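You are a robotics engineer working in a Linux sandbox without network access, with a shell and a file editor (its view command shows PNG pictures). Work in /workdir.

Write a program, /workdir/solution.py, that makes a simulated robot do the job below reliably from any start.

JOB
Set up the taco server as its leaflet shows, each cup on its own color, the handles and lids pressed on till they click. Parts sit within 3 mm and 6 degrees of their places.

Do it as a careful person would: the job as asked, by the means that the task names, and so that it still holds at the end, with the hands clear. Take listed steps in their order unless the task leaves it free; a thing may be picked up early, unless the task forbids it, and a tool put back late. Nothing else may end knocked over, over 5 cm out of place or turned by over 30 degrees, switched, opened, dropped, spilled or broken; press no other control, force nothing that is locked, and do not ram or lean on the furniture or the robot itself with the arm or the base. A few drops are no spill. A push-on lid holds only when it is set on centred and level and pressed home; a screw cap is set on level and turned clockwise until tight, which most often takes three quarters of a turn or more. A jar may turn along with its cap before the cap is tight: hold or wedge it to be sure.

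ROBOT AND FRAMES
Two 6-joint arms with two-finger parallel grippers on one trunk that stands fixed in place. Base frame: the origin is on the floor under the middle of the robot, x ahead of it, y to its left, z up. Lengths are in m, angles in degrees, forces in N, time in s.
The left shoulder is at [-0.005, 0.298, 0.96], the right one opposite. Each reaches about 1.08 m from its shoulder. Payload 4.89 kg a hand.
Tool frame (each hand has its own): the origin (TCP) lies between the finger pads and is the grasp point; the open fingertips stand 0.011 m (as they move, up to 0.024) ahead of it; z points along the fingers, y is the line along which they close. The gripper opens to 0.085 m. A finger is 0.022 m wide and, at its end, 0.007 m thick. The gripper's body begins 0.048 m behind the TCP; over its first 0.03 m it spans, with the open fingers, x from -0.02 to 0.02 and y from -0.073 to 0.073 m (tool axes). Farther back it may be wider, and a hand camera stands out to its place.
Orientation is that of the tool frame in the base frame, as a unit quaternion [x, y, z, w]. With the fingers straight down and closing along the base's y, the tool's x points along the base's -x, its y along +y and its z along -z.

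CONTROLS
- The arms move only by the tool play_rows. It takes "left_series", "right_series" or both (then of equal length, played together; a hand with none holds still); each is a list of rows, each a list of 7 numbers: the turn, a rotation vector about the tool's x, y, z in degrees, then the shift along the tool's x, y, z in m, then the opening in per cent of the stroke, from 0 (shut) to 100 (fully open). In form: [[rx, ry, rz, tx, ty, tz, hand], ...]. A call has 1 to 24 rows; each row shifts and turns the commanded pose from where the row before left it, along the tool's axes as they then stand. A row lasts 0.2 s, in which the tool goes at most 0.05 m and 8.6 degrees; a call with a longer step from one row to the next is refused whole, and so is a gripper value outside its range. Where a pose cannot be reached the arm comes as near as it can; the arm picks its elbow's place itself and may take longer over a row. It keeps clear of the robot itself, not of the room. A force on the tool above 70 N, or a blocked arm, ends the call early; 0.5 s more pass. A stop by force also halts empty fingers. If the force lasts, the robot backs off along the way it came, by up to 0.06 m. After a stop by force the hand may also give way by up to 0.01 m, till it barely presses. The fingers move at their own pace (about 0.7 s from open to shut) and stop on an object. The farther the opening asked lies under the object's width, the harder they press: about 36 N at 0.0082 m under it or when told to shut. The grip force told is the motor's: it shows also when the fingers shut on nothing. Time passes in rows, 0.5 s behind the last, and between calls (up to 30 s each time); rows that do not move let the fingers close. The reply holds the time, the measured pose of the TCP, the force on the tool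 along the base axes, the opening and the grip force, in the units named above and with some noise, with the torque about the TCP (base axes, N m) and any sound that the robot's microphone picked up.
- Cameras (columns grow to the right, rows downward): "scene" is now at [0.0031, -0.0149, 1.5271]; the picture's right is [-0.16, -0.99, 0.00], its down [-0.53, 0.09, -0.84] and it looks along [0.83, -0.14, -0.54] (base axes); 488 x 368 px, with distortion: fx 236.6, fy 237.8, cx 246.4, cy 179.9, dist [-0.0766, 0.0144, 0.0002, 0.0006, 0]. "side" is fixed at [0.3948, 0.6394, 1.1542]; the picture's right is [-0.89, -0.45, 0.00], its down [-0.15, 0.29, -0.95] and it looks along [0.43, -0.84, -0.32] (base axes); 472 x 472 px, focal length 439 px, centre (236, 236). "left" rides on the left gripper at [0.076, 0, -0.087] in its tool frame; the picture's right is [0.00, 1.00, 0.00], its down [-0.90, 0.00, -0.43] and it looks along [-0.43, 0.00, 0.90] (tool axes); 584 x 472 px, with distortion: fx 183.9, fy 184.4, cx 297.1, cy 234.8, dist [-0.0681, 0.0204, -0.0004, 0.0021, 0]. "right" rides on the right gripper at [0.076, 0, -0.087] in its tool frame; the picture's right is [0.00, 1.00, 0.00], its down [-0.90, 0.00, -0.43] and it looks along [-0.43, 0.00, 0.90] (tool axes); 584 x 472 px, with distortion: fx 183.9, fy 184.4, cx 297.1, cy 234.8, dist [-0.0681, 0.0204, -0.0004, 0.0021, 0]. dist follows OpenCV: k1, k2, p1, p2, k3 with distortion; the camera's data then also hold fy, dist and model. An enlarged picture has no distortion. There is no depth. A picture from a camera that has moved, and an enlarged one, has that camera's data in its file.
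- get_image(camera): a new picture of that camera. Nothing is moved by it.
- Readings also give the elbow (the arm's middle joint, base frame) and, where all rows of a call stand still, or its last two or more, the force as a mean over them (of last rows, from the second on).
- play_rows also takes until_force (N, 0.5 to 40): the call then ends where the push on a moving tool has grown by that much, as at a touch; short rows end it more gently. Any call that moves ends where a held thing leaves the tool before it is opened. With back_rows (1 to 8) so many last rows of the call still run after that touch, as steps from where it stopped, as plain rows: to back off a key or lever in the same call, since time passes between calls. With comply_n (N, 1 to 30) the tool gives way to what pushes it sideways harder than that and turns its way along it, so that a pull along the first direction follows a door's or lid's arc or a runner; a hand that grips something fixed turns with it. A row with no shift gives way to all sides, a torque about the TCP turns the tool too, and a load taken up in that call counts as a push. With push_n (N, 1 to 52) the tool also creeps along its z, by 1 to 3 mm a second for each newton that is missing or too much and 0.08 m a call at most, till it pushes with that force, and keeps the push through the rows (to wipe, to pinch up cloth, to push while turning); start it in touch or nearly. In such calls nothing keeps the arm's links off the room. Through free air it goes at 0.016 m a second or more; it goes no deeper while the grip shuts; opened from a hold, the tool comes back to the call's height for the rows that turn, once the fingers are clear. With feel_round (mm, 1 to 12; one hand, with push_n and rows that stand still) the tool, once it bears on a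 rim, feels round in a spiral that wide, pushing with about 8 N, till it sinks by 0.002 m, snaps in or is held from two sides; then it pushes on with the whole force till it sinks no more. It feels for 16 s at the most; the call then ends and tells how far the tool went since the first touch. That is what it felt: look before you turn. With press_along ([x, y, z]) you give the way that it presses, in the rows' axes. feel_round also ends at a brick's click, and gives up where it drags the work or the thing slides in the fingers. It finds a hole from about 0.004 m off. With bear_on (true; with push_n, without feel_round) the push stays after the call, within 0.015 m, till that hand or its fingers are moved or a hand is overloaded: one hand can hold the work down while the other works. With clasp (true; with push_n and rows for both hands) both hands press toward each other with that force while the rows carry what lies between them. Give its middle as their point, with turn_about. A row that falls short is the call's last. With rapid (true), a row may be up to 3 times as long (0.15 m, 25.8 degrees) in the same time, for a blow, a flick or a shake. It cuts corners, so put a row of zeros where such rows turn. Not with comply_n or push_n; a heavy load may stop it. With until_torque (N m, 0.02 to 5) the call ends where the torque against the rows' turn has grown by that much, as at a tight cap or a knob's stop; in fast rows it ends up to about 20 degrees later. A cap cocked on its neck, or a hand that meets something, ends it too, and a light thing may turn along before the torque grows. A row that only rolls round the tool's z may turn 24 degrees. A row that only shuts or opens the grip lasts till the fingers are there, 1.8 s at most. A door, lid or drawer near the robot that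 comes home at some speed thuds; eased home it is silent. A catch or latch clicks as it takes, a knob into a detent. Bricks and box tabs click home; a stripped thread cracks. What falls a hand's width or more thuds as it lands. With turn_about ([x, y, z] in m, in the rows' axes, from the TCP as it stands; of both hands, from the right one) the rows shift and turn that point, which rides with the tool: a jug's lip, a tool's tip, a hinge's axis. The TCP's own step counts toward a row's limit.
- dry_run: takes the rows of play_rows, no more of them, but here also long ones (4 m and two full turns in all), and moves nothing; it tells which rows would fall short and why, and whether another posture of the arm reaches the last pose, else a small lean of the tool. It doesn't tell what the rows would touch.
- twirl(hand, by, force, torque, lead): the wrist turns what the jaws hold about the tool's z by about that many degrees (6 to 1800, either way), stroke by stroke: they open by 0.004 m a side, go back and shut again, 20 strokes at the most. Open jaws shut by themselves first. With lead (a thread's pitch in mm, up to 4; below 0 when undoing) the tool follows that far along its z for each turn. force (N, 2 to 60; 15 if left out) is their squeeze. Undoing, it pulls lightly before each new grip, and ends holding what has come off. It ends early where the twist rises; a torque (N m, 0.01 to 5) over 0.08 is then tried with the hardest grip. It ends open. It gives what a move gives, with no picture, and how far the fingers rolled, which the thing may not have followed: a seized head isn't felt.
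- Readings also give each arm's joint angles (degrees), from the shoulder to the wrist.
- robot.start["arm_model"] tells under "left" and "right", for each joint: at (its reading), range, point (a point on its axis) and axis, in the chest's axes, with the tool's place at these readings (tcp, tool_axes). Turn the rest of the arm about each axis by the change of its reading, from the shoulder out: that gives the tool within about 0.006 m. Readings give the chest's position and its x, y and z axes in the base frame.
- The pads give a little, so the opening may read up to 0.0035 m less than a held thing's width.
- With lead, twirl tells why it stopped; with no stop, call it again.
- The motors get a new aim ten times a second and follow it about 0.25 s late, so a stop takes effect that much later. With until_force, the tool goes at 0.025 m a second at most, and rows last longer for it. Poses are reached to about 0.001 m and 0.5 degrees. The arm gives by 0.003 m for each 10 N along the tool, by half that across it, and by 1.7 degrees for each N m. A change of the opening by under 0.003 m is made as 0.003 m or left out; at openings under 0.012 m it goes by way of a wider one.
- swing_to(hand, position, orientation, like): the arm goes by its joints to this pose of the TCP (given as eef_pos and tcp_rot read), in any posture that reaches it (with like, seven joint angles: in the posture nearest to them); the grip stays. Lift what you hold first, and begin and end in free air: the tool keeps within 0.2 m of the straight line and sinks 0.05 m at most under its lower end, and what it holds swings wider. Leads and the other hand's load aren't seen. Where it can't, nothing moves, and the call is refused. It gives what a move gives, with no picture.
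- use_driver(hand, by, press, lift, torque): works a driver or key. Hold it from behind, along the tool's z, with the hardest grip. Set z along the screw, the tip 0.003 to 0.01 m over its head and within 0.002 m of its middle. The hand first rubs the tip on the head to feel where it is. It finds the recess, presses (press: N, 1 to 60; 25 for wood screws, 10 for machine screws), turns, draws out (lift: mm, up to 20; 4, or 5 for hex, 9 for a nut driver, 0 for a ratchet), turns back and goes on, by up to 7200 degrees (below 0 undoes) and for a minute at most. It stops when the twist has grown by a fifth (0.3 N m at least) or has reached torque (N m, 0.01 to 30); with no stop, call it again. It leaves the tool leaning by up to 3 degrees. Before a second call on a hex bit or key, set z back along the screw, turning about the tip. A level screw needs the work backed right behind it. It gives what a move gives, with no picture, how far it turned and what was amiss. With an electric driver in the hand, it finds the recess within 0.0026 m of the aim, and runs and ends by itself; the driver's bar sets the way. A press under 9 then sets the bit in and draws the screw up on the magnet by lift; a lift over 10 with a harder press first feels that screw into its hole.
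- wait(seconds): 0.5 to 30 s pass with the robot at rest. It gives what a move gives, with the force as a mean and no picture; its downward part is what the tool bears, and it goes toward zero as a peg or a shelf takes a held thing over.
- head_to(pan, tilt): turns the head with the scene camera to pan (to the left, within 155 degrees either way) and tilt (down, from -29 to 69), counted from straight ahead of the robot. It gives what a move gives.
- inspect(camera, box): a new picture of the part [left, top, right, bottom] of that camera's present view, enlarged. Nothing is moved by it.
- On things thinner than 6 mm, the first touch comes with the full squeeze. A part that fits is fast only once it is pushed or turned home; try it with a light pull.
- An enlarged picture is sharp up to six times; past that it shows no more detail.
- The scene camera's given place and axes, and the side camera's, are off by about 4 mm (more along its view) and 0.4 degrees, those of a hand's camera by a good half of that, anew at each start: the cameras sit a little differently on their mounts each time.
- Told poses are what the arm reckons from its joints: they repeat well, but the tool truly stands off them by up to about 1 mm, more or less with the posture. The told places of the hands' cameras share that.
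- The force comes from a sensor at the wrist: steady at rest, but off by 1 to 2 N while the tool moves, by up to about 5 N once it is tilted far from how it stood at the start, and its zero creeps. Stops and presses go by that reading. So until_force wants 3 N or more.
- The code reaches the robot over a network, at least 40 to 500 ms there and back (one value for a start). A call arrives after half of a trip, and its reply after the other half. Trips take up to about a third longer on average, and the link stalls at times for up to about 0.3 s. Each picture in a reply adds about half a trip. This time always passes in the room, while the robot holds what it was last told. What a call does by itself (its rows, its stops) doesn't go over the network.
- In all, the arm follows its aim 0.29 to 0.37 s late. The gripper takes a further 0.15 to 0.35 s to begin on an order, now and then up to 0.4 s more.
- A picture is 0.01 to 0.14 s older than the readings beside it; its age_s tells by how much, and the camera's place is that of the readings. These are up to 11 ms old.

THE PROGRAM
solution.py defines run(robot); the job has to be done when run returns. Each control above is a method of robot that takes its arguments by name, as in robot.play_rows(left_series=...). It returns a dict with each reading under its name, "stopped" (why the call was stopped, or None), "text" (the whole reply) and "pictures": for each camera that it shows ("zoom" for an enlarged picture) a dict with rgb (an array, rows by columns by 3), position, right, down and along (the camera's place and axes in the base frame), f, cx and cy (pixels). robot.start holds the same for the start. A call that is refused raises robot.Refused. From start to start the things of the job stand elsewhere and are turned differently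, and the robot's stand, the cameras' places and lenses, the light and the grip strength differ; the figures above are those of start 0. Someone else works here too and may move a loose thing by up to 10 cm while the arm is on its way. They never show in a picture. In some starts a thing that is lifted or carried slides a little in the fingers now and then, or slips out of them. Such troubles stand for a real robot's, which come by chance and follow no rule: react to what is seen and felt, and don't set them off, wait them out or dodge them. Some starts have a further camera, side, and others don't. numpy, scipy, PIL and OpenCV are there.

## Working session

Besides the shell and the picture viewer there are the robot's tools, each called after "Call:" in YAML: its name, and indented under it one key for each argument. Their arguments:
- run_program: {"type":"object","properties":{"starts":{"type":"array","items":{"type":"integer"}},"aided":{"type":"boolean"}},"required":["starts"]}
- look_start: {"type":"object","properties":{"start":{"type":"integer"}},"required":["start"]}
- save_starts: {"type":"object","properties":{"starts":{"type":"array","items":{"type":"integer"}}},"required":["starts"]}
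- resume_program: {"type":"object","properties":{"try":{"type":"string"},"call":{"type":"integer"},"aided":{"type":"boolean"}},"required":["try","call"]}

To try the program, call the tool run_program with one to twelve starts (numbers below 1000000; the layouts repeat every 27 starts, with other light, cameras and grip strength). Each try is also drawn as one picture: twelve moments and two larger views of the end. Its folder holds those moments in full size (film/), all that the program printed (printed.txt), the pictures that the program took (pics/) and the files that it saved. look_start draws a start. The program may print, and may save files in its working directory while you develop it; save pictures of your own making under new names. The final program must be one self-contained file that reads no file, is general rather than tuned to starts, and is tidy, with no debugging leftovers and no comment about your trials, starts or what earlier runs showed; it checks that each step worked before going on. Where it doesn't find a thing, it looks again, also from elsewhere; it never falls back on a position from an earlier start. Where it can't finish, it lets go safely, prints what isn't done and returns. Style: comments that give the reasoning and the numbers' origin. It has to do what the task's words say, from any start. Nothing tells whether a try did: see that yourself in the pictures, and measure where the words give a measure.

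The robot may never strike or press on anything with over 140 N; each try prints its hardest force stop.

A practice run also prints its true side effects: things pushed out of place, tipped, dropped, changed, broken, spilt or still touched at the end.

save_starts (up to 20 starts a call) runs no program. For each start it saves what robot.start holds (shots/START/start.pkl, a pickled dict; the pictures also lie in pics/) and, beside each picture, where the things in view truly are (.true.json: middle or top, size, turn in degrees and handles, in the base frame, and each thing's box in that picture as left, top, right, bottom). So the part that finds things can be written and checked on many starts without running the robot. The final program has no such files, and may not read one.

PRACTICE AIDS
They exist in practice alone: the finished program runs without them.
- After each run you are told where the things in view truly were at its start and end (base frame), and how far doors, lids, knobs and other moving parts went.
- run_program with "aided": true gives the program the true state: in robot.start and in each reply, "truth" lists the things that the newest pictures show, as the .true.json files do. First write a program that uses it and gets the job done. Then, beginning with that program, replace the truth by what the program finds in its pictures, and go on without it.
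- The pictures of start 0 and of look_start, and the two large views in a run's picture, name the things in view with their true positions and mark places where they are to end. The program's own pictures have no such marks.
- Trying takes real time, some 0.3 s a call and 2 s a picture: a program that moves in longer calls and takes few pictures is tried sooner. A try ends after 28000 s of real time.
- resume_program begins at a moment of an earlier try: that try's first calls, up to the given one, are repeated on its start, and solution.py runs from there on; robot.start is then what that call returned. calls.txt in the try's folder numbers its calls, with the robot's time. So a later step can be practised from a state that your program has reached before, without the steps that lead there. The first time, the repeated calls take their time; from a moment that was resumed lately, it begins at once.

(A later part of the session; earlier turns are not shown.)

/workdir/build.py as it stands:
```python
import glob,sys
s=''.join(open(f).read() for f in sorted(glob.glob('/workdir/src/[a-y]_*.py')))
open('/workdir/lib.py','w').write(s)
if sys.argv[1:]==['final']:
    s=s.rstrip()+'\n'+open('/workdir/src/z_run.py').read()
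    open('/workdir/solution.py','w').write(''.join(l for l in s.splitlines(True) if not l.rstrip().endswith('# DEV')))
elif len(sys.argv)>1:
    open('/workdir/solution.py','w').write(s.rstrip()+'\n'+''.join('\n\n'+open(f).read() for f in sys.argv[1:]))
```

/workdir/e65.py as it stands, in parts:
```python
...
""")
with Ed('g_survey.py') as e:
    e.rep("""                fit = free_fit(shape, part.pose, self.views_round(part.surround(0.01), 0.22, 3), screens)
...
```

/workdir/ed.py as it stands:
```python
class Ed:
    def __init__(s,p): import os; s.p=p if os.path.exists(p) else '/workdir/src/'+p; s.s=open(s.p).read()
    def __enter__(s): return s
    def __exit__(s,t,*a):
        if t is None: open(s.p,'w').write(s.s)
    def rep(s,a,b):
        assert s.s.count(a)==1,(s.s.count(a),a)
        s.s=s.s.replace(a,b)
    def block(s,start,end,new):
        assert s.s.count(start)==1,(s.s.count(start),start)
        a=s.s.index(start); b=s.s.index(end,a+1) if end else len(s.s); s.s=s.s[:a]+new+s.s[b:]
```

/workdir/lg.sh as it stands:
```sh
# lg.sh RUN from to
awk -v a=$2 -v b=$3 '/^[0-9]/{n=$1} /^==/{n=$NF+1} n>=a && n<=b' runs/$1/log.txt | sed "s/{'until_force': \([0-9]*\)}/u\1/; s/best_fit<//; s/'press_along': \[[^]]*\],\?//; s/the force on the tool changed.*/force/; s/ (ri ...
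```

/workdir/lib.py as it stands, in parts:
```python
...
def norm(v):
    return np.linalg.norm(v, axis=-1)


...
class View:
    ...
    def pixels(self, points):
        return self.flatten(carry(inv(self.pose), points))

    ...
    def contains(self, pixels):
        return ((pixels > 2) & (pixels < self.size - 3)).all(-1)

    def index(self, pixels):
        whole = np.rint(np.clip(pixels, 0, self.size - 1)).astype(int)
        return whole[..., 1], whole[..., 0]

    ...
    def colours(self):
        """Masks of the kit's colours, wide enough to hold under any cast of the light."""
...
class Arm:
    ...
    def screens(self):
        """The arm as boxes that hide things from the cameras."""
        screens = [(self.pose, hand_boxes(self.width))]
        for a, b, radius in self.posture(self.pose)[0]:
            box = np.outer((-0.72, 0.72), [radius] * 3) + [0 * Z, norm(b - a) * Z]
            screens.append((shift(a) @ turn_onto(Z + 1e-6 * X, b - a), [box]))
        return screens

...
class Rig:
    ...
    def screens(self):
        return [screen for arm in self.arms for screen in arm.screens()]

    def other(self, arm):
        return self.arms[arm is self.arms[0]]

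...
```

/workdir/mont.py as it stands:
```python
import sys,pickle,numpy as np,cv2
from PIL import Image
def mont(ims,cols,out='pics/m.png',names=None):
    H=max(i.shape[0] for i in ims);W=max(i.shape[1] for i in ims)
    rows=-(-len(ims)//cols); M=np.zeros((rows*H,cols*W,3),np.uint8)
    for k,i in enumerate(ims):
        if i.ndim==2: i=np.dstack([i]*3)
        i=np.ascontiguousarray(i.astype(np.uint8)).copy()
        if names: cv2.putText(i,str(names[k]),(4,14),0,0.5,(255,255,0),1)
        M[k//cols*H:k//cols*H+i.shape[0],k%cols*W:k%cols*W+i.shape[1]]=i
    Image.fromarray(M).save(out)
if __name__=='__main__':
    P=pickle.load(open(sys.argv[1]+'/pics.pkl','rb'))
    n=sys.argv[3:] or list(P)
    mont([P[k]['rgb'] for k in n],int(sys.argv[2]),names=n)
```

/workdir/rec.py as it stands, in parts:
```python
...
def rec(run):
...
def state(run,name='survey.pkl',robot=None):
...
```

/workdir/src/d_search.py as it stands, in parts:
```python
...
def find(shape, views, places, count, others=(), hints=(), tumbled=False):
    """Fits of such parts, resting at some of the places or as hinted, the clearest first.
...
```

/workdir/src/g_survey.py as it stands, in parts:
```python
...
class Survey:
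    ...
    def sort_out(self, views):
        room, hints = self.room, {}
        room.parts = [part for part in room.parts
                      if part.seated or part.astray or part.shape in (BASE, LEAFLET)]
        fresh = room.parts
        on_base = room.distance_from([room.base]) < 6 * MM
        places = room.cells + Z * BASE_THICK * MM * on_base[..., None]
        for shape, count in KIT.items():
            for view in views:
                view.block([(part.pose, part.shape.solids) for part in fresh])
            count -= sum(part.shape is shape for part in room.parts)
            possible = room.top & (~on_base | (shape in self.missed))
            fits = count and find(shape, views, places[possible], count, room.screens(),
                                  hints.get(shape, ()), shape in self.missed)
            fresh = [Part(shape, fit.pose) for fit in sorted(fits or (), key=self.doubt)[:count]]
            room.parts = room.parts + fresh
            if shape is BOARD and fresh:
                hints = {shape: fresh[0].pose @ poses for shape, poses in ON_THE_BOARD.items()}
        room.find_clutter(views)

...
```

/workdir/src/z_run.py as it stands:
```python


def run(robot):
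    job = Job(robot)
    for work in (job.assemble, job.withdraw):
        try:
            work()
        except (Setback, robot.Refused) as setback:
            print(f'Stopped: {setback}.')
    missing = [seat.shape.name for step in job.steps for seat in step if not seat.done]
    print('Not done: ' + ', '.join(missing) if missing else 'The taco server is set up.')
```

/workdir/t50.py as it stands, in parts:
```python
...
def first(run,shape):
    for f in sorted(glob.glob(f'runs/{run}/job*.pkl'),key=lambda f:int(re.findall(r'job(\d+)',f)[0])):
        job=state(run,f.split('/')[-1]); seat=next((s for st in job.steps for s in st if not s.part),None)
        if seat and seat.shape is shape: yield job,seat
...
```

```bash
cd /workdir; for r in 45 46 92 67; do echo "-- $r"; grep '^==\|^!!\|^>>' runs/033_start$r/log.txt | grep -i 'shell\|!!' | cut -c1-130; done; cat t47.py; cat t53.py
```

```text
-- 45
== shell 346
>> shell tilt 0 at [0.919 0.031 0.775] seat(r w34 t23>22 c26) 0s
!! Trying again: DROP shell.
== shell 395
>> shell tilt 85 at [ 0.82  -0.108  0.757] edge(r w54 t21>31 c147) 24s
!! Trying again: the fallen shell is not in sight.
== shell 480
>> shell tilt 0 at [ 0.914 -0.022  0.775] seat(r w34 t15>15 c31) 0s
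== shell 514
>> shell tilt 1 at [ 0.909 -0.077  0.774] seat(r w34 t8>7 c2) 0s
!! Trying again: DROP shell.
== shell 566
>> shell tilt 15 at [ 0.774 -0.277  0.802] seat(r w34 t15>0 c17) 0s
== shell 612
!! Trying again: no shell is in sight and in reach.
== shell 642
>> shell tilt 0 at [ 0.737 -0.223  0.795] seat(r w34 t0>0 c45) 0s
!! Trying again: the jaws missed the shell.
!! Trying again: the fallen shell is not in sight.
== shell 754
>> shell tilt 0 at [ 0.742 -0.257  0.795] seat(r w34 t0>0 c60) 0s
!! Trying again: the shell is not where it was.
!! Trying again: the fallen shell is not in sight.
== shell 840
>> shell tilt 0 at [ 0.753 -0.298  0.795] seat(r w34 t8>8 c77) 0s
!! Trying again: the shell is not where it was.
!! Stopped: a step cannot be finished
!! ['shell']
-- 46
== shell 342
>> shell tilt 0 at [0.908 0.029 0.775] seat(r w34 t23>23 c25) 0s
!! Trying again: DROP shell.
== shell 392
>> shell tilt 34 at [ 0.821 -0.071  0.784] seat(r w34 t34>0 c23) 0s
!! Trying again: the shell does not sit right.
== shell 460
>> shell tilt 0 at [ 0.716 -0.243  0.786] seat(r w34 t0>0 c15) 0s
== shell 508
>> shell tilt 0 at [ 0.896 -0.024  0.775] seat(r w34 t8>8 c15) 0s
== shell 540
>> shell tilt 1 at [ 0.885 -0.077  0.775] seat(r w34 t8>8 c48) 0s
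!! Trying again: the shell is not where it was.
== shell 589
>> shell tilt 27 at [ 0.885 -0.079  0.773] seat(r w34 t27>0 c65) 0s
!! ALL DONE
-- 92
== shell 358
>> shell tilt 0 at [ 0.88  -0.097  0.776] seat(r w34 t0>0 c8) 0s
!! Trying again: DROP shell.
== shell 409
== shell 412
>> shell tilt 0 at [ 0.888 -0.15   0.776] seat(r w34 t0>0 c0) 0s
!! Trying again: DROP shell.
== shell 465
>> shell tilt 0 at [ 0.762 -0.37   0.788] seat(r w34 t7>7 c17) 0s
== shell 511
>> shell tilt 0 at [0.972 0.007 0.768] table(r w36 t26>26 c170) 20s
>> shell tilt 0 at [ 0.739 -0.72   0.767] seat(r w34 t0>0 c70) 0s
!! ALL DONE
-- 67
!! Trying again: stopped in row 10 (right hand): the held thing left the tool; the commanded pose is now the measured one.
== shell 426
>> shell tilt 0 at [0.884 0.076 0.767] seat(r w34 t22>22 c17) 0s
== shell 456
>> shell tilt 0 at [ 0.891 -0.045  0.775] seat(r w34 t7>7 c10) 0s
!! Trying again: DROP shell.
== shell 503
>> shell tilt 0 at [ 0.714 -0.314  0.787] seat(r w34 t0>0 c15) 0s
== shell 547
>> shell tilt 1 at [ 0.898 -0.099  0.775] seat(r w34 t8>7 c47) 0s
!! ALL DONE
from rec import *
V,F=rec(sys.argv[1]); ims=[]; names=[]
for a in sys.argv[3:]:
    f=[f for f in F if f['n']<=int(a) and sys.argv[2] in f['by']][-1]
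    views=[V[n] for n,_ in f['views']]
    for v,(n,p) in zip(views,f['views']): v.pose=p
    sh=SHAPES[f['shape']]; print(f['n'],f['by'],sh.name,carry(f['pose'],sh.middle).round(3).tolist(),'tilt %.0f'%angle_between(f['pose'][:3,2],Z),'%.2f'%f['score'],colour_match(sh,f['pose'][None],views))
    ims+=crops(sh,f['pose'],views[:3],3,240); names+=[a]*3
mont(ims,6,out='pics/m.png',names=names)
from rec import *
import glob,re
def jobs(run): return sorted(int(re.findall(r'job(\d+)',f)[0]) for f in glob.glob(f'runs/{run}/job*.pkl'))
def top(room,centre,half=.12,px=360,mark=()):
    im=np.full((px,px,3),255,np.uint8); k=px/(2*half)
    for part in sorted(room.parts,key=lambda p:p.middle[2]):
        if part.shape is LEAFLET: continue
        P=np.vstack([carry(part.pose,part.shape.body),part.cloud()[:,:3]]) if part.shape not in (BASE,BOARD) else carry(part.pose,part.shape.wire[:,:3])
        c=(0,0,255) if part.astray else (0,140,0) if part.seated else (90,90,90)
        for p in P:
            d=p-centre; cv2.circle(im,(int(px/2-d[1]*k),int(px/2-d[0]*k)),1,c,-1)
    return im
if __name__=='__main__':
    ims=[];names=[]
    for a in sys.argv[1:]:
        run,n=a.split(':'); n=max(j for j in jobs(run) if j<=int(n)); job=state(run,f'job{n}.pkl'); room=job.room
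        for p in room.parts:
            if p.astray: print(a,p.shape.name,(carry(inv(room.base.pose),p.middle)*1e3).round(1),'z axis',swing(inv(room.base.pose)@p.pose,Z),'y',swing(inv(room.base.pose)@p.pose,Y))
        ims.append(top(room,carry(room.base.pose,(.1,0,0)))); names.append(a)
    mont(ims,4,out='pics/m.png',names=names)
```

```bash
cd /workdir && python3 build.py && bash lg.sh 033_start45 392 452 150 | grep -v 'r 1 ' ; python3 t47.py 033_start45 'close_look' 395; ls runs/033_start45 runs/033_start45/film | head -40
```

```text
393 r 11 54.3 [.8026, -.318, .9402] F [-.5, -.7, .1] w .046 .1 
 fit base views_on_base .68 [194] [ .2 .3 -0. -0. -0. -0. ]
 fit base views_on_base .68 [194] [ .2 .3 -0. -0. -0. -0. ]
 fit base align<views_on_base .68 [253] [-0. 0. 0. 0. 0. -0.]
 fit divider is_home .84 [78, 98] [ 0. -0. -0. 0. 0. 0.]
 fit divider is_home .84 [78, 98] [ 0. -0. -0. 0. 0. 0.]
 misfit divider [-0. -.1 -.3] .5
 fit divider is_home .83 [78, 98] [ 0. -0. -0. 0. 0. -0.]
 fit divider is_home .83 [78, 98] [ 0. -0. -0. 0. 0. -0.]
 misfit divider [ .1 -.1 -.1] .3
 fit divider is_home .80 [86, 99] [ 0. 0. 0. -0. 0. 0.]
 fit divider is_home .80 [86, 99] [ 0. 0. 0. -0. 0. 0.]
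 misfit divider [-.1 .3 0. ] .1
 fit divider is_home .84 [88, 98] [-0. .1 -0. 0. 0. -0. ]
 fit divider is_home .84 [88, 98] [-0. .1 0. 0. 0. -0. ]
 misfit divider [ .3 .2 -.1] .2
 fit tie rod is_home .57 [56, 55] [ 0. 0. -0. -0. -0. 0.]
 fit tie rod is_home .56 [56, 55] [ .1 .1 -0. -0. -0. 0. ]
 misfit tie rod [-.3 .3 -.9] .2
 fit spoon is_home .76 [36, 48] [ 0. .2 -.1 .1 0. 0. ]
 fit spoon is_home .81 [36, 48] [-0. .6 -.5 .5 .1 -0. ]
 misfit spoon [ .3 -.5 -.6] .5
 fit spoon is_home .73 [39, 48] [-0. .1 -.1 .1 0. 0. ]
 fit spoon is_home .72 [39, 48] [-.2 .6 -.1 .6 .2 0. ]
 misfit spoon [ .3 -.3 -.7] .6
 fit spoon is_home .73 [48, 48] [-0. 0. -.1 0. 0. -0. ]
 fit spoon is_home .73 [48, 48] [-.1 .1 -.5 -.1 .2 -.2]
 misfit spoon [-.1 -.4 -.7] .5
== shell 395
 misfit shell [-121.6 58.4 -29.3] 88.4
>> shell tilt 85 at [ .82 -.108 .757] edge(r w54 t21>31 c147) 24s
 misfit shell [-359. -182.5 -34.2] 112.5
396 r 14 82.2 [.7972, -.0976, .824] F [-1.0, -1.1, .4] w .07 .1 
 fit shell look .65 [72] [ 0. -0. 0. -.1 0. .1]
 fit shell look .70 [72] [-.3 .7 -.1 -.7 1. -.7]
398 r 4 72.8 [.7972, -.0976, .824] F [-1.3, -1.3, .4] w .062 .0 
399 r 4 72.8 u10 [.8127, -.1037, .777] F [-1.7, -.9, .5] w .062 .0 
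406 r 5 64.9 [.8129, -.104, .8026] F [-1.4, -1.5, -.5] w .0564 2.4 
407 r 23 64.9 [.5932, .1286, .7959] F [-1.0, -1.0, .7] w .0564 2.9 
408 r 10 64.9 {'until_force': 3.5} [.5928, .1284, .7708] F [-1.1, -.9, 2.4] w .0564 1.9 
410 r 7 77.5 [.6007, .1036, .8135] F [-.8, -1.1, .3] w .066 .2 
411 r 17 77.5 [.6212, .0677, .9107] F [-2.3, -1.4, .7] w .066 .1 
413 r 10 77.5 [.6989, .0981, .8838] F [-.1, -1.0, 1.3] w .066 .0 
415 r 11 77.5 [.6676, .1233, .9099] F [.0, -.5, .4] w .066 .0 
417 r 8 77.5 [.6034, .1744, .9263] F [-.3, -1.1, .3] w .066 .0 
419 r 11 77.5 [.5657, .139, .9283] F [-1.7, -1.5, -.2] w .066 .0 
422 r 10 77.5 [.6217, .0681, .9108] F [-1.6, -1.5, 1.2] w .066 .1 
424 r 10 77.5 [.6987, .0982, .8838] F [.1, -.6, 1.6] w .066 .0 
426 r 11 77.5 [.6677, .1246, .9103] F [-.2, -.8, .7] w .066 .0 
428 r 8 77.5 [.6034, .1744, .9262] F [-.6, -.9, .2] w .066 .0 
430 r 11 77.5 [.5661, .1387, .928] F [-1.7, -1.5, .0] w .066 .1 
433 r 10 77.5 [.6214, .0682, .9107] F [-1.3, -1.9, 1.0] w .066 .0 
435 r 10 77.5 [.6986, .0982, .8838] F [-.3, -.9, 1.5] w .066 .1 
437 r 11 77.5 [.6678, .1241, .9097] F [.1, -.7, .3] w .066 .0 
439 r 8 77.5 [.6033, .1742, .9262] F [-.4, -.8, -.2] w .066 .1 
441 r 11 77.5 [.5658, .1384, .9279] F [-1.9, -1.5, -.3] w .066 .1 
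 fit shell free_fit<find_anyhow .44 [13, 0, 0, 71, 8, 0] [ 2.4 .3 .6 1.3 -3. -.4]
 fit shell free_fit<find_anyhow .48 [6, 0, 0, 64, 6, 0] [ .9 2.5 -1.1 4.2 -1.1 -1.4]
 fit shell free_fit<find_anyhow .47 [3, 0, 0, 63, 8, 0] [ 1.9 -.4 -.3 1.7 -1.7 .1]
 fit shell free_fit<find_anyhow .44 [13, 0, 0, 71, 8, 0] [ 2.4 .3 .6 1.3 -3. -.4]
 fit shell free_fit<find_anyhow .34 [13, 0, 0, 18, 55, 22] [-1.3 1. -1.2 .4 3.8 .8]
 fit shell free_fit<find_anyhow .22 [14, 0, 0, 20, 58, 21] [-1.1 -1. 1. -1.3 -.7 2. ]
 fit shell free_fit<find_anyhow .48 [4, 0, 0, 62, 6, 0] [ 1.8 .2 -.2 .5 -1.6 -1.1]
 fit shell free_fit<find_anyhow .26 [16, 0, 0, 22, 62, 13] [ 1.9 -3.2 -1. -1.9 -.6 2.4]
 fit shell free_fit<find_anyhow .36 [10, 0, 0, 64, 34, 0] [ .5 -.6 -1.6 -.2 1.6 -.8]
444 r 16 77.5 [.8614, -.0705, .9223] F [-.6, -1.5, 1.0] w .066 .1 
446 r 13 77.5 [.7837, -.0103, .9699] F [-.2, -.9, .3] w .066 .1 
448 r 16 77.5 [.7877, .015, .9729] F [-2.0, -2.0, .0] w .066 .1 
 fit shell free_fit<close_look .07 [66, 90, 72, 75] [-.7 1.1 -1.3 1.7 2.7 .6]
 fit shell free_fit<close_look .00 [95, 92, 99, 99] [ .2 -1.8 .8 -2. 0. .4]
!! Trying again: the fallen shell is not in sight.
451 r 22 77.5 [.3199, -.4992, 1.0003] F [-.5, -.8, .4] w .066 .0 
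 fit base free_fit<find .49 [443] [ 0. -.1 -0. -.1 -0. -0. ]
392 free_fit<close_look shell [0.819, -0.104, 0.752] tilt 79 0.30 [1.]
runs/033_start45:
calls.txt
film
film.png
job100.pkl
job118.pkl
job144.pkl
job166.pkl
job189.pkl
job204.pkl
job219.pkl
job237.pkl
job256.pkl
job276.pkl
job298.pkl
job313.pkl
job328.pkl
job346.pkl
job371.pkl
job395.pkl
job450.pkl
job46.pkl
job48.pkl
job480.pkl
job514.pkl
job541.pkl
job566.pkl
job612.pkl
job64.pkl
job642.pkl
job66.pkl
job670.pkl
job724.pkl
job754.pkl
job756.pkl
job81.pkl
job810.pkl
job83.pkl
job840.pkl
job842.pkl
```

View /workdir/pics/m.png

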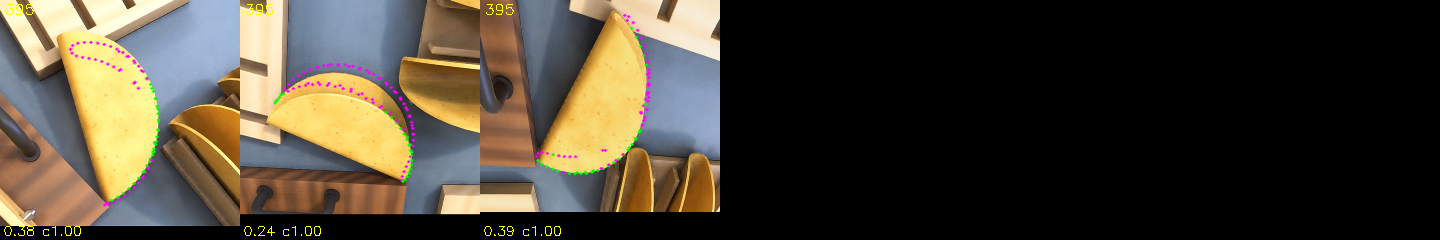

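```bash
cd /workdir && cat src/d_search.py; cat rec.py
```

```text
# --------------------------------------------------------------------------
# Finding parts in pictures
# --------------------------------------------------------------------------

def colour_share(colour, points, views):
    """For each of many sets of points, the share that has the colour where it is in sight."""
    right, seen = np.zeros((2, len(points)))
    middles = points.mean(1)
    for view in views:
        near = view.contains(view.pixels(middles))
        if near.any():
            shown, index = view.spot(carry(inv(view.pose), points[near].reshape(-1, 3)))
            seen[near] += shown.reshape(near.sum(), -1).mean(1)
            right[near] += (shown & view.colours[colour][index]).reshape(near.sum(), -1).mean(1)
    # What is barely in sight is not confirmed.
    return right / np.maximum(seen, 0.7 * min(len(views), 2))


def colour_match(shape, poses, views):
    """For each of many poses, how well the views confirm the part's colours, from 0 to 1."""
    match, upturned = np.ones(len(poses)), poses[:, 2, 2] < 0
    for colour, points in shape.patches.items():
        for these, shown in ((~upturned, colour), (upturned, shape.upturned.get(colour, colour))):
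            match[these] *= colour_share(shown, carry(poses[these], points), views)
    return match ** (1 / len(shape.patches))


def edge_match(shape, poses, views, tolerance, samples=60):
    """For each of many poses, the share of the wire model that lies near a matching edge."""
    wire = shape.wire[np.linspace(0, len(shape.wire) - 1, samples).astype(int)]
    hits, seen = np.zeros((2, len(poses)))
    middles = carry(poses, shape.middle)
    for view in views:
        near = view.contains(view.pixels(middles))
        if not near.any():
            continue
        points, side, facing = outline(wire, inv(view.pose) @ poses[near])
        shown, index = view.spot(points)
        shown &= facing
        sector = np.rint(heading(side) / 360 * View.DIRECTIONS).astype(int)
        rising, falling = [view.edge_distance[((sector + k) % View.DIRECTIONS, *index)]
                           for k in (0, View.DIRECTIONS // 2)]
        distance = np.minimum(np.where(wire[:, 14] > 0, 255, rising),
                              np.where(wire[:, 14] < 0, 255, falling))
        spread = np.maximum(tolerance * view.f / np.maximum(points[..., 2], 0.01), 1)
        hits[near] += (shown * np.exp(-0.5 * (distance / spread) ** 2)).sum(-1)
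        seen[near] += shown.sum(-1)
    # A pose is not borne out by hiding most of the part.
    return hits / (seen + 0.2 * samples)


def home_in(shape, poses, views, spread, axes=None, tries=400):
    """The best match near some poses, by ever narrower scatters round the best so far.

    spread holds six widths (three shifts, three turns) along the given axes.
    """
    chance = np.random.default_rng(0)
    axes = shift(carry(poses[0], shape.middle)) if axes is None else axes
    spread = np.asarray(spread, float)
    width = max(spread[:3].max(), np.radians(spread[3:].max()) * shape.radius)
    for share in (1, 0.6, 0.35, 0.2):
        scatter = axes @ motion(chance.normal(size=(tries, 6)) * spread * share) @ inv(axes)
        poses = np.concatenate([poses, scatter @ poses[chance.integers(len(poses), size=tries)]])
        match = edge_match(shape, poses, views, max(0.5 * width * share, 0.8 * MM))
        poses = poses[np.argsort(-match)[:tries // 40]]
    return poses[0]


def best_fit(shape, pose, views, spread, slack, screens, axes=None, lead=0.12):
    """Fit a part at the expected pose and, in case it has shifted, at the best match near it.

    The latter always gains a little by chance, so its score has to have a lead.
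    """
    for view in views:
        view.unblock()
        view.block(screens)
    expected = Fit(shape, pose, views, slack, axes, 1.5 * MM, screens)
    found = home_in(shape, pose[None], views, spread, axes)
    if shape.round_about is not None:  # no picture tells its turn about its own axis
        axis = np.eye(3)[shape.round_about]
        found = moved_to(turn_onto(swing(pose, axis), swing(found, axis)) @ pose, place_of(found))
    shifted = Fit(shape, found, views, np.maximum(spread, slack), axes, 1.5 * MM, screens, pose)
    return shifted if shifted.score > expected.score + lead else expected


def slid_home(shape, pose, views):
    """A long part's sides match wherever it lies along them: find where its ends match too."""
    length = np.eye(3)[np.argmax(np.diff(shape.bounds, axis=0)[0, :2])]
    poses = pose @ shift(span(0.5 * shape.radius, 0.5 * MM)[:, None] * length)
    return poses[np.argmax(edge_match(shape, poses, views, 1 * MM, len(shape.wire)))]


def distinct(poses, shape, count):
    """The first few of the poses, leaving out those close to an earlier one."""
    ends = carry(poses, corners_of([shape.bounds]) if shape.round_about != 2 else [shape.middle])
    chosen, left = [], np.ones(len(poses), bool)
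    while left.any() and len(chosen) < count:
        chosen.append(np.argmax(left))
        apart = norm(ends[:, :, None] - ends[chosen[-1]]).min(-1).max(-1)
        left &= apart > max(14 * MM, 0.2 * shape.radius)
    return poses[chosen]


def sunk_share(points, others, margin=-1 * MM):
    """For each set of points, the share that lies inside the boxes of other parts."""
    inside = np.zeros(points.shape[:-1], bool)
    for pose, boxes in others:
        local = carry(inv(pose), points.reshape(-1, 3)).reshape(points.shape)
        for low, high in boxes:
            inside |= ((local > low - margin) & (local < high + margin)).all(-1)
    return inside.mean(-1)


def ranked(shape, poses, views, tolerance, samples, kept):
    """So many of the poses as match best in colours and edges, the best first."""
    match = np.zeros(len(poses))
    for batch in np.array_split(np.arange(len(poses)), len(poses) // 10000 + 1):  # to save memory
        colours = colour_match(shape, poses[batch], views)
        batch, colours = batch[colours > 0.6], colours[colours > 0.6]
        match[batch] = colours * edge_match(shape, poses[batch], views, tolerance, samples)
    return poses[np.argsort(-match)[:min(kept, np.count_nonzero(match))]]


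def candidates(shape, rests, views, places, others, tolerance):
    """Poses in which the part may be resting at one of the places, the likeliest first."""
    yaws = np.arange(0, 360 / len(shape.alike) / len(shape.twins) if len(rests) == 1 else 360,
                     min(np.degrees(2.5 * tolerance / shape.radius), 20))
    yaws = yaws[:1] if shape.round_about == 2 and len(rests) == 1 else yaws
    colour, (anchor, *_) = next(iter(shape.patches.items()))
    poses = []
    for rest in rests:
        over = carry(rest, anchor)
        seeds = places + over * Z
        shown = shape.upturned.get(colour, colour) if rest[2, 2] < 0 else colour
        seeds = seeds[colour_share(shown, seeds[:, None], views) > 0.55]
        seeds = seeds[sunk_share(seeds[:, None], others) == 0]
        seeds = shift(np.random.default_rng(0).permutation(seeds)[:250000 // len(yaws)])
        poses.append((seeds[:, None] @ turn(Z, yaws) @ shift(-over) @ rest).reshape(-1, 4, 4))
    poses = np.concatenate(poses)
    for samples, kept in ((20, 3000), (70, 1000)):
        poses = ranked(shape, poses, views, tolerance, samples, kept)
    return poses[sunk_share(carry(poses, shape.wire[::4, :3]), others) < 0.2]


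def free_fit(shape, pose, views, screens, slack=(3 * MM, 3 * MM, 3 * MM, 6, 6, 6)):
    """Fit a part either way round. It counts for less without its colours, or if mostly hidden."""
    fit = max((Fit(shape, pose @ twin, views, slack, reach=2 * MM, screens=screens)
               for twin in shape.twins), key=lambda fit: fit.score)
    in_sight = np.any([trace.shown for trace in fit.traces], 0).mean()
    fit.score *= colour_match(shape, fit.pose[None], views)[0] * min(in_sight / 0.5, 1)
    return fit


def find(shape, views, places, count, others=(), hints=(), tumbled=False):
    """Fits of such parts, resting at some of the places or as hinted, the clearest first.

    others holds the poses and boxes of the parts that are known already.
    """
    tolerance = max(3 * MM, 0.03 * shape.radius)  # about half the step between the poses tried
    rests = shape.rests + shape.tumbles * tumbled
    poses = distinct(candidates(shape, rests, views, places, others, tolerance), shape, 2 * count + 8)
    spread = [tolerance, tolerance, 0, 0, 0, np.degrees(tolerance / shape.radius)]
    slack = [tolerance, tolerance, 0.3 * MM, 0.5, 0.5, 5]
    fits = []
    for i, pose in enumerate([*hints, *poses]):
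        near = [view for view in views if view.contains(view.pixels(carry(pose, shape.middle)))]
        pose = home_in(shape, pose[None], near, spread, tries=160) if i >= len(hints) else pose
        fit = Fit(shape, pose, near, slack, reach=0.6 * tolerance, screens=others)
        if fit.score < 0.2:
            continue
        fit = free_fit(shape, slid_home(shape, fit.pose, near), near, others, slack)
        fit.score *= 1.4 if i < len(hints) else 1
        fits.append(fit)
    found = []
    for fit in sorted(fits, key=lambda fit: -fit.score):
        taken = [(other.pose, [shape.bounds]) for other in found]
        if sunk_share(carry(fit.pose, shape.wire[:, :3]), taken, shape.elbow_room) < 0.25:
            found.append(fit)
    return found


def landings(shape, last, floor, scatter, chance, count=200000):
    """Poses at random in which a part may have landed that fell from the last pose.

    Most often it stays upright or tips over one of its own axes, on the table or on the base.
    """
    def any_of(choices):
        return np.array(choices)[chance.integers(len(choices), size=count)]

    tipped = last @ turn(any_of([X, Y, Y]), chance.normal(0, any_of([0, 60, 60, 60])))
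    resting = turn(Z, chance.uniform(0, 360, count)) @ any_of(shape.rests + shape.tumbles)
    poses = np.where(any_of([0, 1])[:, None, None], tipped, resting)
    poses = turn(chance.normal(size=(count, 3)), any_of([3, 10, 40])) @ poses
    middles = carry(last, shape.middle) + chance.normal(0, scatter * any_of([0.3, 1, 1]), (3, count)).T
    middles[:, 2] = floor + any_of([0] * 8 + [BASE_THICK] * 8 + [*range(0, 60, 5)]) * MM
    middles[:, 2] -= (poses[:, 2, :3] @ (shape.wire[::4, :3] - shape.middle).T).min(1)
    return moved_to(poses, middles - swing(poses, shape.middle))


def find_anyhow(shape, views, last, floor, scatter, screens, solids):
    """Fits of a part that has fallen, and may lie or lean in any way outside the solids.

    A crowd of poses breeds its best matches; each kind of pose gets one place in it.
    """
    chance = np.random.default_rng(0)
    poses = np.concatenate([[last], landings(shape, last, floor, scatter, chance)])
    half, axes = shape.bounds[1] - shape.middle, np.eye(3)
    spread = np.r_[[0.7] * 3, np.degrees(1 / norm(np.cross(axes, half)))]
    if shape.round_about is not None:
        axes = np.outer((1, -1), axes[shape.round_about])
    marks = shape.middle + half * axes
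    for step, kept in zip(np.geomspace(6 * MM, 1 * MM, 8), np.geomspace(600, 40, 8).astype(int)):
        poses = ranked(shape, poses, views, step, 40, 8 * kept)
        poses = poses[sunk_share(carry(poses, shape.wire[::2, :3]), solids, 1 * MM) < 0.4]
        kinds = np.rint(carry(poses, marks) / (2 * step)).reshape(len(poses), marks.size)
        best = poses[np.sort(np.unique(kinds, axis=0, return_index=True)[1])[:kept]]
        changes = motion(chance.normal(size=(30, kept, 6)) * spread * step)[:, :len(best)]
        poses = np.concatenate([best, *(best @ shift(shape.middle) @ changes @ shift(-shape.middle))])
    return [free_fit(shape, pose, views, screens) for pose in [*best[:3], *distinct(best, shape, 8)]]


import pickle,glob,sys
exec(open('/workdir/lib.py').read()); exec(open('/workdir/viz.py').read()); exec(open('/workdir/dev_log.py').read())
from mont import mont
np.set_printoptions(precision=2,suppress=True,linewidth=200)
class Lazy(dict):
    def __getitem__(s,n):
        d=dict.__getitem__(s,n); v=View(dict(d,rgb=cv2.imdecode(d['png'],1)),d['pose'],d['screens']); v.n,v.cam,v.tool,v.truth=d['n'],d['cam'],d['tool'],d['truth']; return v
def rec(run):
    import os
    files=sorted(glob.glob(f'/workdir/runs/{run}/views*.pkl'))
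    if files:
        V=Lazy()
        for f in files:
            f=open(f,'rb')
            while f.peek(1): d=pickle.load(f); V[d['n']]=d
        return V,pickle.load(open(f'/workdir/runs/{run}/rec.pkl','rb'))['fits']
    D=pickle.load(open(f'/workdir/runs/{run}/rec.pkl','rb')); V={}
    for d in D['views']:
        v=View(d,d['pose'],d['screens']); v.n,v.cam,v.tool,v.truth=d['n'],d['cam'],d['tool'],d['truth']; V[v.n]=v
    return V,D['fits']
def state(run,name='survey.pkl',robot=None):
    s=undump(f'/workdir/runs/{run}/{name}',robot)
    for p in s.room.parts: p.skin=skin(p.shape)
    if not hasattr(s.room,'low'): s.room.low=s.room.top&False
    for a in s.rig.arms: a.aim=getattr(a,'aim',a.pose)
    r=s.room
    for p in r.parts: p.astray=getattr(p,'astray',False)
    if not hasattr(r,'front'):
        c=r.cells[r.top]; r.strange=r.top&False; r.roof=np.zeros(r.top.shape)
        n=-r.walls[1][1]; r.put_front(c[np.argmin(c@n)]+FRONT_FIX*n,n)
        r.front=r.front@shift(carry(inv(r.front),r.base.middle)*Y)
        r.strange=ndimage.binary_opening(r.top&~r.bare&~r.low&(r.distance_from(r.parts)>0.06),iterations=4)&(r.cells[...,1]>r.base.middle[1]+.4)
    if hasattr(s,'survey'): s.survey.missed=getattr(s.survey,'missed',set())
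    for st in getattr(s,'steps',()):
        for q in st: q.failed_grips=getattr(q,'failed_grips',[])
    return s
FRONT_FIX=.008
def mm(six): return (six*[1e3,1e3,1e3,1,1,1]).round(1)
```

```bash
cd /workdir && cat src/c_vision.py
```

```text
# --------------------------------------------------------------------------
# Pictures, and fitting wire models to them
# --------------------------------------------------------------------------

def camera_pose(picture):
    pose = frame(picture['position'], picture['right'], picture['down'], picture['along'])
    return motion(six_of(pose))


def ray_share(eye, points, pose, boxes, margin=0.0):
    """At what share of the way from the eye to each point does the sight meet one of the boxes?"""
    back = inv(pose)
    eye = carry(back, eye)
    rays = (carry(back, points) - eye)[:, None] + 1e-12
    boxes = np.asarray(boxes)
    near, far = (boxes[:, 0] - margin - eye) / rays, (boxes[:, 1] + margin - eye) / rays
    enter, leave = np.minimum(near, far).max(-1), np.maximum(near, far).min(-1)
    return np.where((0 < enter) & (enter < leave), enter, np.inf).min(-1)


class View:
    """An enlarged picture (it has no distortion) and its camera's pose."""

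    DIRECTIONS = 16
    BLOCK = 5  # pixels

    def __init__(self, picture, pose, screens=()):
        self.rgb = np.asarray(picture['rgb'], np.float32)
        self.f = picture['f']
        # Array indices count from the first pixel's middle, cx and cy from its corner.
        self.centre = np.array([picture['cx'], picture['cy']]) - 0.5
        self.size = np.array(self.rgb.shape[1::-1])
        self.pose = pose
        self.screens = list(screens)  # (pose, boxes) of the robot's own parts
        self.unblock()

    @property
    def eye(self):
        return place_of(self.pose)

    def pixels(self, points):
        return self.flatten(carry(inv(self.pose), points))

    def flatten(self, local):
        return self.centre + self.f * local[..., :2] / np.maximum(local[..., 2:], 1e-6)

    def contains(self, pixels):
        return ((pixels > 2) & (pixels < self.size - 3)).all(-1)

    def index(self, pixels):
        whole = np.rint(np.clip(pixels, 0, self.size - 1)).astype(int)
        return whole[..., 1], whole[..., 0]

    def hides(self, points, screens=()):
        shares = [ray_share(self.eye, points, *screen, 1 * MM) for screen in self.screens]
        shares += [ray_share(self.eye, points, *screen, -0.5 * MM) for screen in screens]
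        return np.min(shares, 0, initial=np.inf) < 1

    def block(self, screens, margin=0.0):
        """Note boxes that block the sight, for the quick test of many points."""
        rows, columns = [(np.arange(count) + 0.5) * self.BLOCK for count in self.depth.shape]
        flat = (lattice(rows, columns)[:, ::-1] - self.centre) / self.f
        ahead = carry(self.pose, np.c_[flat, np.ones(len(flat))])
        for pose, boxes in screens:
            pixels = self.pixels(carry(pose, corners_of(boxes)))
            if (pixels.max(0) > 0).all() and (pixels.min(0) < self.size).all():
                depth = ray_share(self.eye, ahead, pose, boxes, margin)
                self.depth = np.minimum(self.depth, depth.reshape(self.depth.shape))

    def unblock(self):
        self.depth = np.full(self.size[::-1] // self.BLOCK + 1, np.inf)  # of what blocks the sight
        self.block(self.screens, 2 * MM)

    def spot(self, local):
        """Which points, given in the camera's frame, are in sight, and their array indices."""
        pixels = self.flatten(local)
        rows, columns = self.index(pixels)
        free = local[..., 2] < self.depth[rows // self.BLOCK, columns // self.BLOCK] + 3 * MM
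        return self.contains(pixels) & free, (rows, columns)

    @cached_property
    def slopes(self):
        """The colour gradient across and down the picture, in levels a pixel."""
        smooth = cv2.GaussianBlur(self.rgb, (0, 0), 0.7)
        return [cv2.Sobel(smooth, cv2.CV_32F, *order) / 8 for order in ((1, 0), (0, 1))]

    @cached_property
    def least_edge(self):
        """The gradient that stands out from this picture's grain and from the wood's figure."""
        grain = np.median(np.hypot(*map(norm, self.slopes))[::3, ::3])
        return max(2.2 * grain, 0.03 * np.median(self.rgb[::3, ::3].max(-1)))

    @cached_property
    def edge_distance(self):
        """For each direction of the gradient, every pixel's distance from such an edge."""
        across, down = self.slopes
        edges = cv2.Canny((16 * across).astype(np.int16), (16 * down).astype(np.int16),
                          10 * self.least_edge, 18 * self.least_edge, L2gradient=True) > 0
        strength = np.hypot(norm(across), norm(down))
        edges &= strength > 0.4 * ndimage.maximum_filter(strength, 5)
        angle = 0.5 * np.arctan2(2 * dot(across, down), dot(across, across) - dot(down, down))
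        angle += np.pi * (across.sum(-1) * np.cos(angle) + down.sum(-1) * np.sin(angle) < 0)
        sector = 2 * np.pi / self.DIRECTIONS
        maps = []
        for k in range(self.DIRECTIONS):
            others = np.ones(edges.shape, np.uint8)
            others[edges] = np.cos(angle[edges] - k * sector) < np.cos(sector)
            maps.append(cv2.distanceTransform(others, cv2.DIST_L2, 3).clip(0, 255).astype(np.uint8))
        return np.array(maps)

    @cached_property
    def colours(self):
        """Masks of the kit's colours, wide enough to hold under any cast of the light."""
        red, green, blue = cv2.GaussianBlur(self.rgb, (0, 0), 1.0).transpose(2, 0, 1) + 4
        value = np.maximum(np.maximum(red, green), blue)
        warmth = (red - blue) / (red + blue)
        table = (warmth < -0.09) & (blue > green) & (green > red)
        level = np.median(value[table]) if table.mean() > 0.03 else np.median(value)
        table &= value > 0.45 * level
        black = (value < 0.75 * level) & (np.abs(warmth) < 0.2) & (green < 0.56 * (red + blue))
        return {
            'table': table,
            'not table': ~table,
            'black': black,
            'not black': ~black,
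            'grey': black | ((value < 1.35 * level) & (np.abs(warmth) < 0.07)),
            'white': (red > 0.7 * level) & (np.abs(warmth) < 0.13),
            'steel': np.abs(warmth) < 0.1,
            'red': (red > 1.6 * green) & (green - blue < 0.3 * (red - green)),
            'green': (green > 0.95 * red) & (green > 1.25 * blue),
            'wood': (warmth > 0.04) & (green > 0.62 * red) & (green > blue) & (green < 1.05 * red),
            'corn': (warmth > 0.2) & (green > 0.55 * red) & (green - blue > 0.7 * (red - green)),
        }

    def edges_near(self, pixels, normals, darker, reach):
        """Search along each normal. Gives the offsets of edges, and how sure each is (0 to 1)."""
        steps = np.arange(-reach - 1, reach + 2)
        grid = (pixels[:, None] + steps[:, None] * normals[:, None]).astype(np.float32)
        across, down = [cv2.remap(slope, grid, None, cv2.INTER_CUBIC) for slope in self.slopes]
        cos, sin = normals.T[..., None, None]
        along = across * cos + down * sin
        strength, askew = norm(along), norm(down * cos - across * sin)
        # Sharpening leaves weak echoes beside a strong edge.
        rival = ndimage.maximum_filter1d(strength, 7, axis=1) + 1e-6
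        # A shadow's rim is a broad slope: only what rises above its surroundings counts.
        sharp = np.maximum(strength - 1.5 * ndimage.grey_opening(strength, (1, 9)), 0)
        sure = sharp ** 4 / (sharp ** 4 + self.least_edge ** 4)
        sure *= np.minimum(2 * strength / rival, 1) ** 2 * (askew < 0.6 * strength)
        sure *= along.sum(-1) * darker[:, None] <= 0
        before, here, after = strength[:, :-2], strength[:, 1:-1], strength[:, 2:]
        peak = (here > before) & (here >= after)
        between = 0.5 * (after - before) / np.maximum(2 * here - before - after, 1e-6)
        return steps[1:-1] + between * peak, sure[:, 1:-1] * peak


def outline(wire, local):
    """A wire model as a camera sees it, for its pose (or poses) in the camera's frame.

    Gives the edge points, the normals of the planes through the eye that touch
    the part there, and whether each sample faces the camera.
    """
    centre, tangent = carry(local, wire[:, :3]), swing(local, wire[:, 3:6])
    side = np.cross(tangent, unit(centre))
    first, second = [dot(swing(local, wire[:, i:i + 3]), centre) <= 0 for i in (6, 9)]
    facing = (first | second) & ~(first & second & (wire[:, 13] > 0)) & (norm(side) > 0.3)
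    side = unit(side)
    return centre + wire[:, 12:13] * side, side, facing


class Trace:
    """The edges that one view shows near a wire model at a given pose."""

    def __init__(self, shape, pose, view, reach, screens=()):
        local = inv(view.pose) @ pose
        points, side, shown = outline(shape.wire, local)
        pixels = view.flatten(points)
        shown &= view.contains(pixels)
        world = carry(view.pose, points)
        # The boxes are square where the part is round: only their cores hide its own edges.
        cores = [box.mean(0) + (box - box.mean(0)) * 0.68 for box in shape.solids]
        shown &= ~view.hides(world, screens) & (ray_share(view.eye, world, pose, cores) > 1)
        self.view, self.shown = view, shown
        self.points = carry(inv(local), points[shown])
        self.pixels, self.normals = pixels[shown], unit(side[shown, :2])
        self.scale = view.f / max(carry(local, shape.middle)[2], 0.05)  # pixels a metre
        self.offsets = self.sure = np.zeros((0, 1))
        if shown.any():
            self.offsets, self.sure = view.edges_near(
                self.pixels, self.normals, shape.wire[shown, 14], int(reach * self.scale) + 3)

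    def displacement(self, pose):
        """How far each sample moves along its normal, in pixels, with the part at pose."""
        return dot(self.view.pixels(carry(pose, self.points)) - self.pixels, self.normals)

    def pull(self, now, blur):
        """The edge that draws each sample, its weight, and how well the sample sits on it.

        An edge counts less the farther off it lies; blur (m) sets how fast.
        """
        spread = max(blur * self.scale, 0.8)
        votes = self.sure * np.exp(-0.5 * ((self.offsets - now[:, None]) / spread) ** 2)
        total = votes.sum(1)
        goal = (votes * self.offsets).sum(1) / np.maximum(total, 1e-9)
        return goal, np.sqrt(total / (total + 0.25)) / spread, votes.max(1)


class Fit:
    """A wire model's pose, fitted to the edges in some views.

    slack holds six tolerances (three shifts, three turns) about the expected pose,
    along the given axes; a tiny one keeps that motion out of the fit. The edges
    draw the model first from afar (reach), then only from close by.
    """

    FINE = 0.4 * MM

    def __init__(self, shape, pose, views, slack, axes=None, reach=3 * MM, screens=(),
                 expected=None):
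        expected = pose if expected is None else expected
        pivot = shift(carry(expected, shape.middle)) if axes is None else axes
        rest, slack = inv(pivot) @ expected, np.asarray(slack, float)
        six = six_of(inv(pivot) @ pose @ inv(rest))
        probes = np.vstack([np.zeros(6), np.diag([1e-5] * 3 + [1e-2] * 3)])
        for blur in [*np.geomspace(reach, self.FINE, 4), self.FINE]:
            traces = [Trace(shape, pose, view, 2.5 * blur, screens) for view in views]
            for _ in range(4):
                # Neighbouring samples err alike, so the expectation weighs three times.
                rows, gaps = [np.diag(3 / slack)], [-3 * six / slack]
                poses = pivot @ motion(six + probes) @ rest
                for trace in traces:
                    moved = trace.displacement(poses)
                    goal, weight, _ = trace.pull(moved[0], blur)
                    rows.append((moved[1:] - moved[0]).T / probes.sum(0) * weight[:, None])
                    gaps.append((goal - moved[0]) * weight)
                six = six + np.linalg.lstsq(np.vstack(rows), np.concatenate(gaps), rcond=None)[0]
            pose = pivot @ motion(six) @ rest
        self.shape, self.pose, self.traces = shape, pose, traces
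        self.hits = [trace.pull(trace.displacement(pose), 1.5 * self.FINE)[2] for trace in traces]
        self.seen = sum(map(len, self.hits))
        # The share of the visible samples that lie on an edge; a handful proves nothing.
        self.score = sum(map(np.sum, self.hits)) / max(self.seen, 20)


def mount_error(views, base):
    """How a hand's camera truly sits, from its views of the base in several postures.

    Only the true mount puts the base at one and the same place in all of them.
    Gives the correction to the camera's told pose, and the base's pose.
    """
    fits = [Fit(BASE, base, [view], [0.01] * 3 + [2] * 3, reach=5 * MM) for view in views]
    fits = [fit for fit in fits if fit.score > 0.5]
    if len(fits) < len(views) - 1:
        raise Setback('the base is not clear in the pictures')
    pulls = [fit.traces[0].pull(fit.traces[0].displacement(fit.pose), Fit.FINE) for fit in fits]

    def misfit(values):
        error, pose = motion(values[:6]), base @ motion(values[6:])
        gaps = [values[:6] / ([3 * MM] * 3 + [0.3] * 3), pose[2, :2] / 2e-4]
        for fit, (goal, weight, _) in zip(fits, pulls):
            told = fit.traces[0].view.pose
            gaps.append((fit.traces[0].displacement(told @ inv(told @ error) @ pose) - goal) * weight / 3)
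        return np.concatenate(gaps)

    values = least_squares(misfit, np.zeros(12), x_scale=([MM] * 3 + [0.2] * 3) * 2).x
    return motion(values[:6]), base @ motion(values[6:])
```

```bash
cd /workdir && cat > t57.py <<'E'
from rec import *
V,F=rec(sys.argv[1]); ims=[];names=[]
for n in map(int,sys.argv[3:]):
    v=V[n]; im=v.rgb.astype(np.uint8); m=v.colours[sys.argv[2]]
    ims+=[cv2.resize(im,(300,240)),cv2.resize(np.dstack([m*255]*3).astype(np.uint8),(300,240))]; names+=[str(n)]*2
mont(ims,4,out='pics/m.png',names=names)
E
python3 t57.py 033_start45 corn 412 414 418 421
```

```text
(no output)
```

View /workdir/pics/m.png

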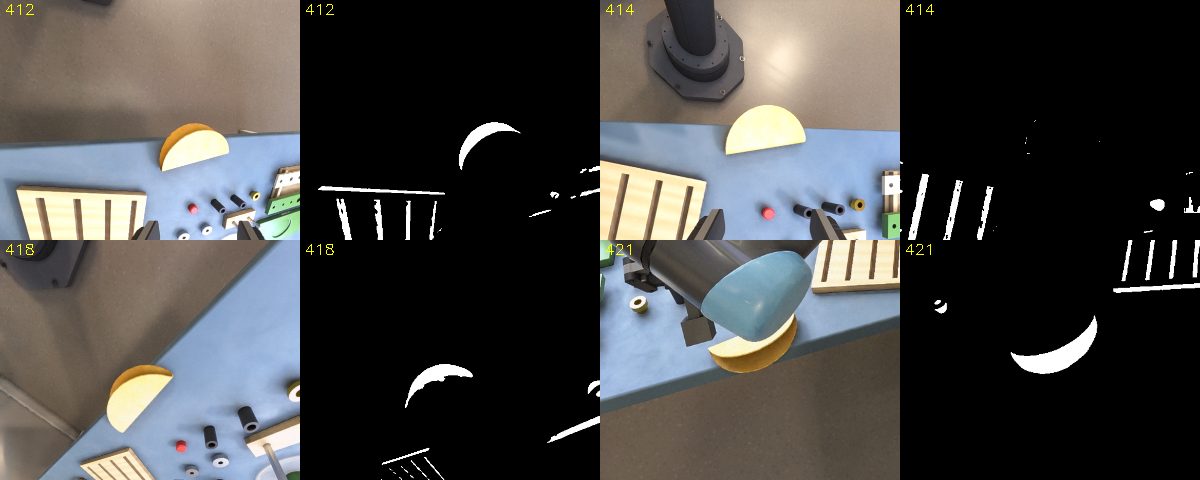

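```bash
cd /workdir && cat > t58.py <<'E'
from rec import *
V,F=rec('033_start45')
for n in (412,414,416,418,420,421):
    v=V[n]; 
    for nm,p in (('shell',(.59,.135,.765)),('stand',(.69,.0,.76)),('stand',(.72,-.04,.76))):
        px=v.pixels(np.array(p)); 
        if v.contains(px): i=v.index(px); print(n,nm,v.rgb[i[0]-2:i[0]+3,i[1]-2:i[1]+3].mean((0,1)).round(),end='; ')
    print()
for n in (374,376,378,380,382,383,386,388,390):
    if n not in V: continue
    v=V[n]; 
    for nm,p in (('shell',(.82,-.108,.77)),('stand',(.69,.0,.76)),('stand',(.72,-.04,.76))):
        px=v.pixels(np.array(p)); 
        if v.contains(px): i=v.index(px); print(n,nm,v.rgb[i[0]-2:i[0]+3,i[1]-2:i[1]+3].mean((0,1)).round(),end='; ')
    print()
E
python3 t58.py
```

```text
412 shell [254. 255. 233.]; 412 stand [255. 255. 223.]; 
414 shell [255. 255. 223.]; 414 stand [254. 242. 190.]; 414 stand [254. 235. 183.]; 
416 shell [255. 255. 213.]; 416 stand [254. 243. 197.]; 
418 shell [252. 245. 206.]; 418 stand [239. 222. 190.]; 
420 shell [254. 254. 242.]; 420 stand [254. 255. 232.]; 420 stand [254. 254. 218.]; 
421 shell [104. 123. 130.]; 421 stand [251. 244. 215.]; 
376 shell [255. 247. 156.]; 376 stand [255. 254. 225.]; 
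378 shell [254. 237. 145.]; 378 stand [254. 244. 214.]; 
380 shell [250. 221. 120.]; 
382 shell [255. 227. 116.]; 382 stand [254. 245. 208.]; 
```

```bash
cd /workdir && cat > e67.py <<'E'
from ed import Ed
with Ed('c_vision.py') as e:
    e.rep("""        return {
            'table': table,""","""        glare = (red > 250) & (green > 240) & (green >= blue)  # pale things that face the lamp burn out
        return {
            'table': table,""")
    e.rep("""            'wood': (warmth > 0.04) & (green > 0.62 * red) & (green > blue) & (green < 1.05 * red),
            'corn': (warmth > 0.2) & (green > 0.55 * red) & (green - blue > 0.7 * (red - green)),
""","""            'wood': glare | (warmth > 0.04) & (green > 0.62 * red) & (green > blue) & (green < 1.05 * red),
            'corn': glare | (warmth > 0.2) & (green > 0.55 * red) & (green - blue > 0.7 * (red - green)),
""")
with Ed('d_search.py') as e:
    e.rep("""def find(shape, views, places, count, others=(), hints=(), tumbled=False):
    \"\"\"Fits of such parts, resting at some of the places or as hinted, the clearest first.

    others holds the poses and boxes of the parts that are known already.
    \"\"\"
""","""def find(shape, views, places, count, known=(), hints=(), tumbled=False):
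    \"\"\"Fits of such parts but the known ones, resting at the places or as hinted, the clearest first.\"\"\"
    others = [(part.pose, part.shape.solids) for part in known]
""")
    e.rep("""    found = []
    for fit in sorted(fits, key=lambda fit: -fit.score):
        taken = [(other.pose, [shape.bounds]) for other in found]
""","""    found = []
    for fit in sorted(fits, key=lambda fit: -fit.score):
        taken = [(other.pose, [shape.bounds]) for other in (*known, *found) if other.shape is shape]
""")
with Ed('g_survey.py') as e:
    e.rep("places[possible], count, room.screens(),","places[possible], count, room.parts,")
E
python3 e67.py && python3 build.py && grep -n "sort_out" t*.py | head; cat > t59.py <<'E'
# re-run the first stock-taking of recorded runs and compare with what was found then
from rec import *
import re
for run in sys.argv[1:]:
    V,F=rec(run); n=min(int(re.findall(r'job(\d+)',f)[0]) for f in glob.glob(f'runs/{run}/job*.pkl')); job=state(run,f'job{n}.pkl'); room=job.room
    old=[(p.shape,p.middle) for p in room.parts]
    ks=[k for k in sorted(V) if k<=n][-16:]; views=[V[k] for k in ks]; t=time.time(); job.survey.sort_out(views)
    worst=max((min(norm(m-p.middle) for s,m in old if s is p.shape),p.shape.name) for p in room.parts)
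    print(run,len(old),len(room.parts),'%.1f mm %s'%(worst[0]*1e3,worst[1]),'%.0fs'%(time.time()-t),flush=True)
E
python3 t59.py 033_start45 033_start46 033_start86 033_start92 033_start67
```

```text
t20.py:10:    s.sort_out([V[k] for k in V if k[0] in 'sh' and k!='sbase']); print(len(room.parts),len(room.clutter),len(room.obstacles()),time.time()-t)
t22.py:14:    import rec as R_; R_.find=find; s.sort_out(views); R_.find=find=find0; print('time',time.time()-t); dump(s,f'runs/{r}/survey.pkl')
t24.py:9:    s.sort_out([V[k] for k in V if k[0] in 'sh' and k!='sbase']); print(run,len(room.parts)); dump(s,f'runs/{run}/survey.pkl')
t38.py:10:R.find=f; job.survey.dropped=set(); job.survey.sort_out(vs); print(mem())
033_start45 23 23 0.0 mm divider 54s
033_start46 23 23 0.1 mm divider 51s
033_start86 23 23 0.0 mm white cup 48s
033_start92 23 23 0.0 mm white cup 44s
033_start67 23 23 0.0 mm white cup 48s
```

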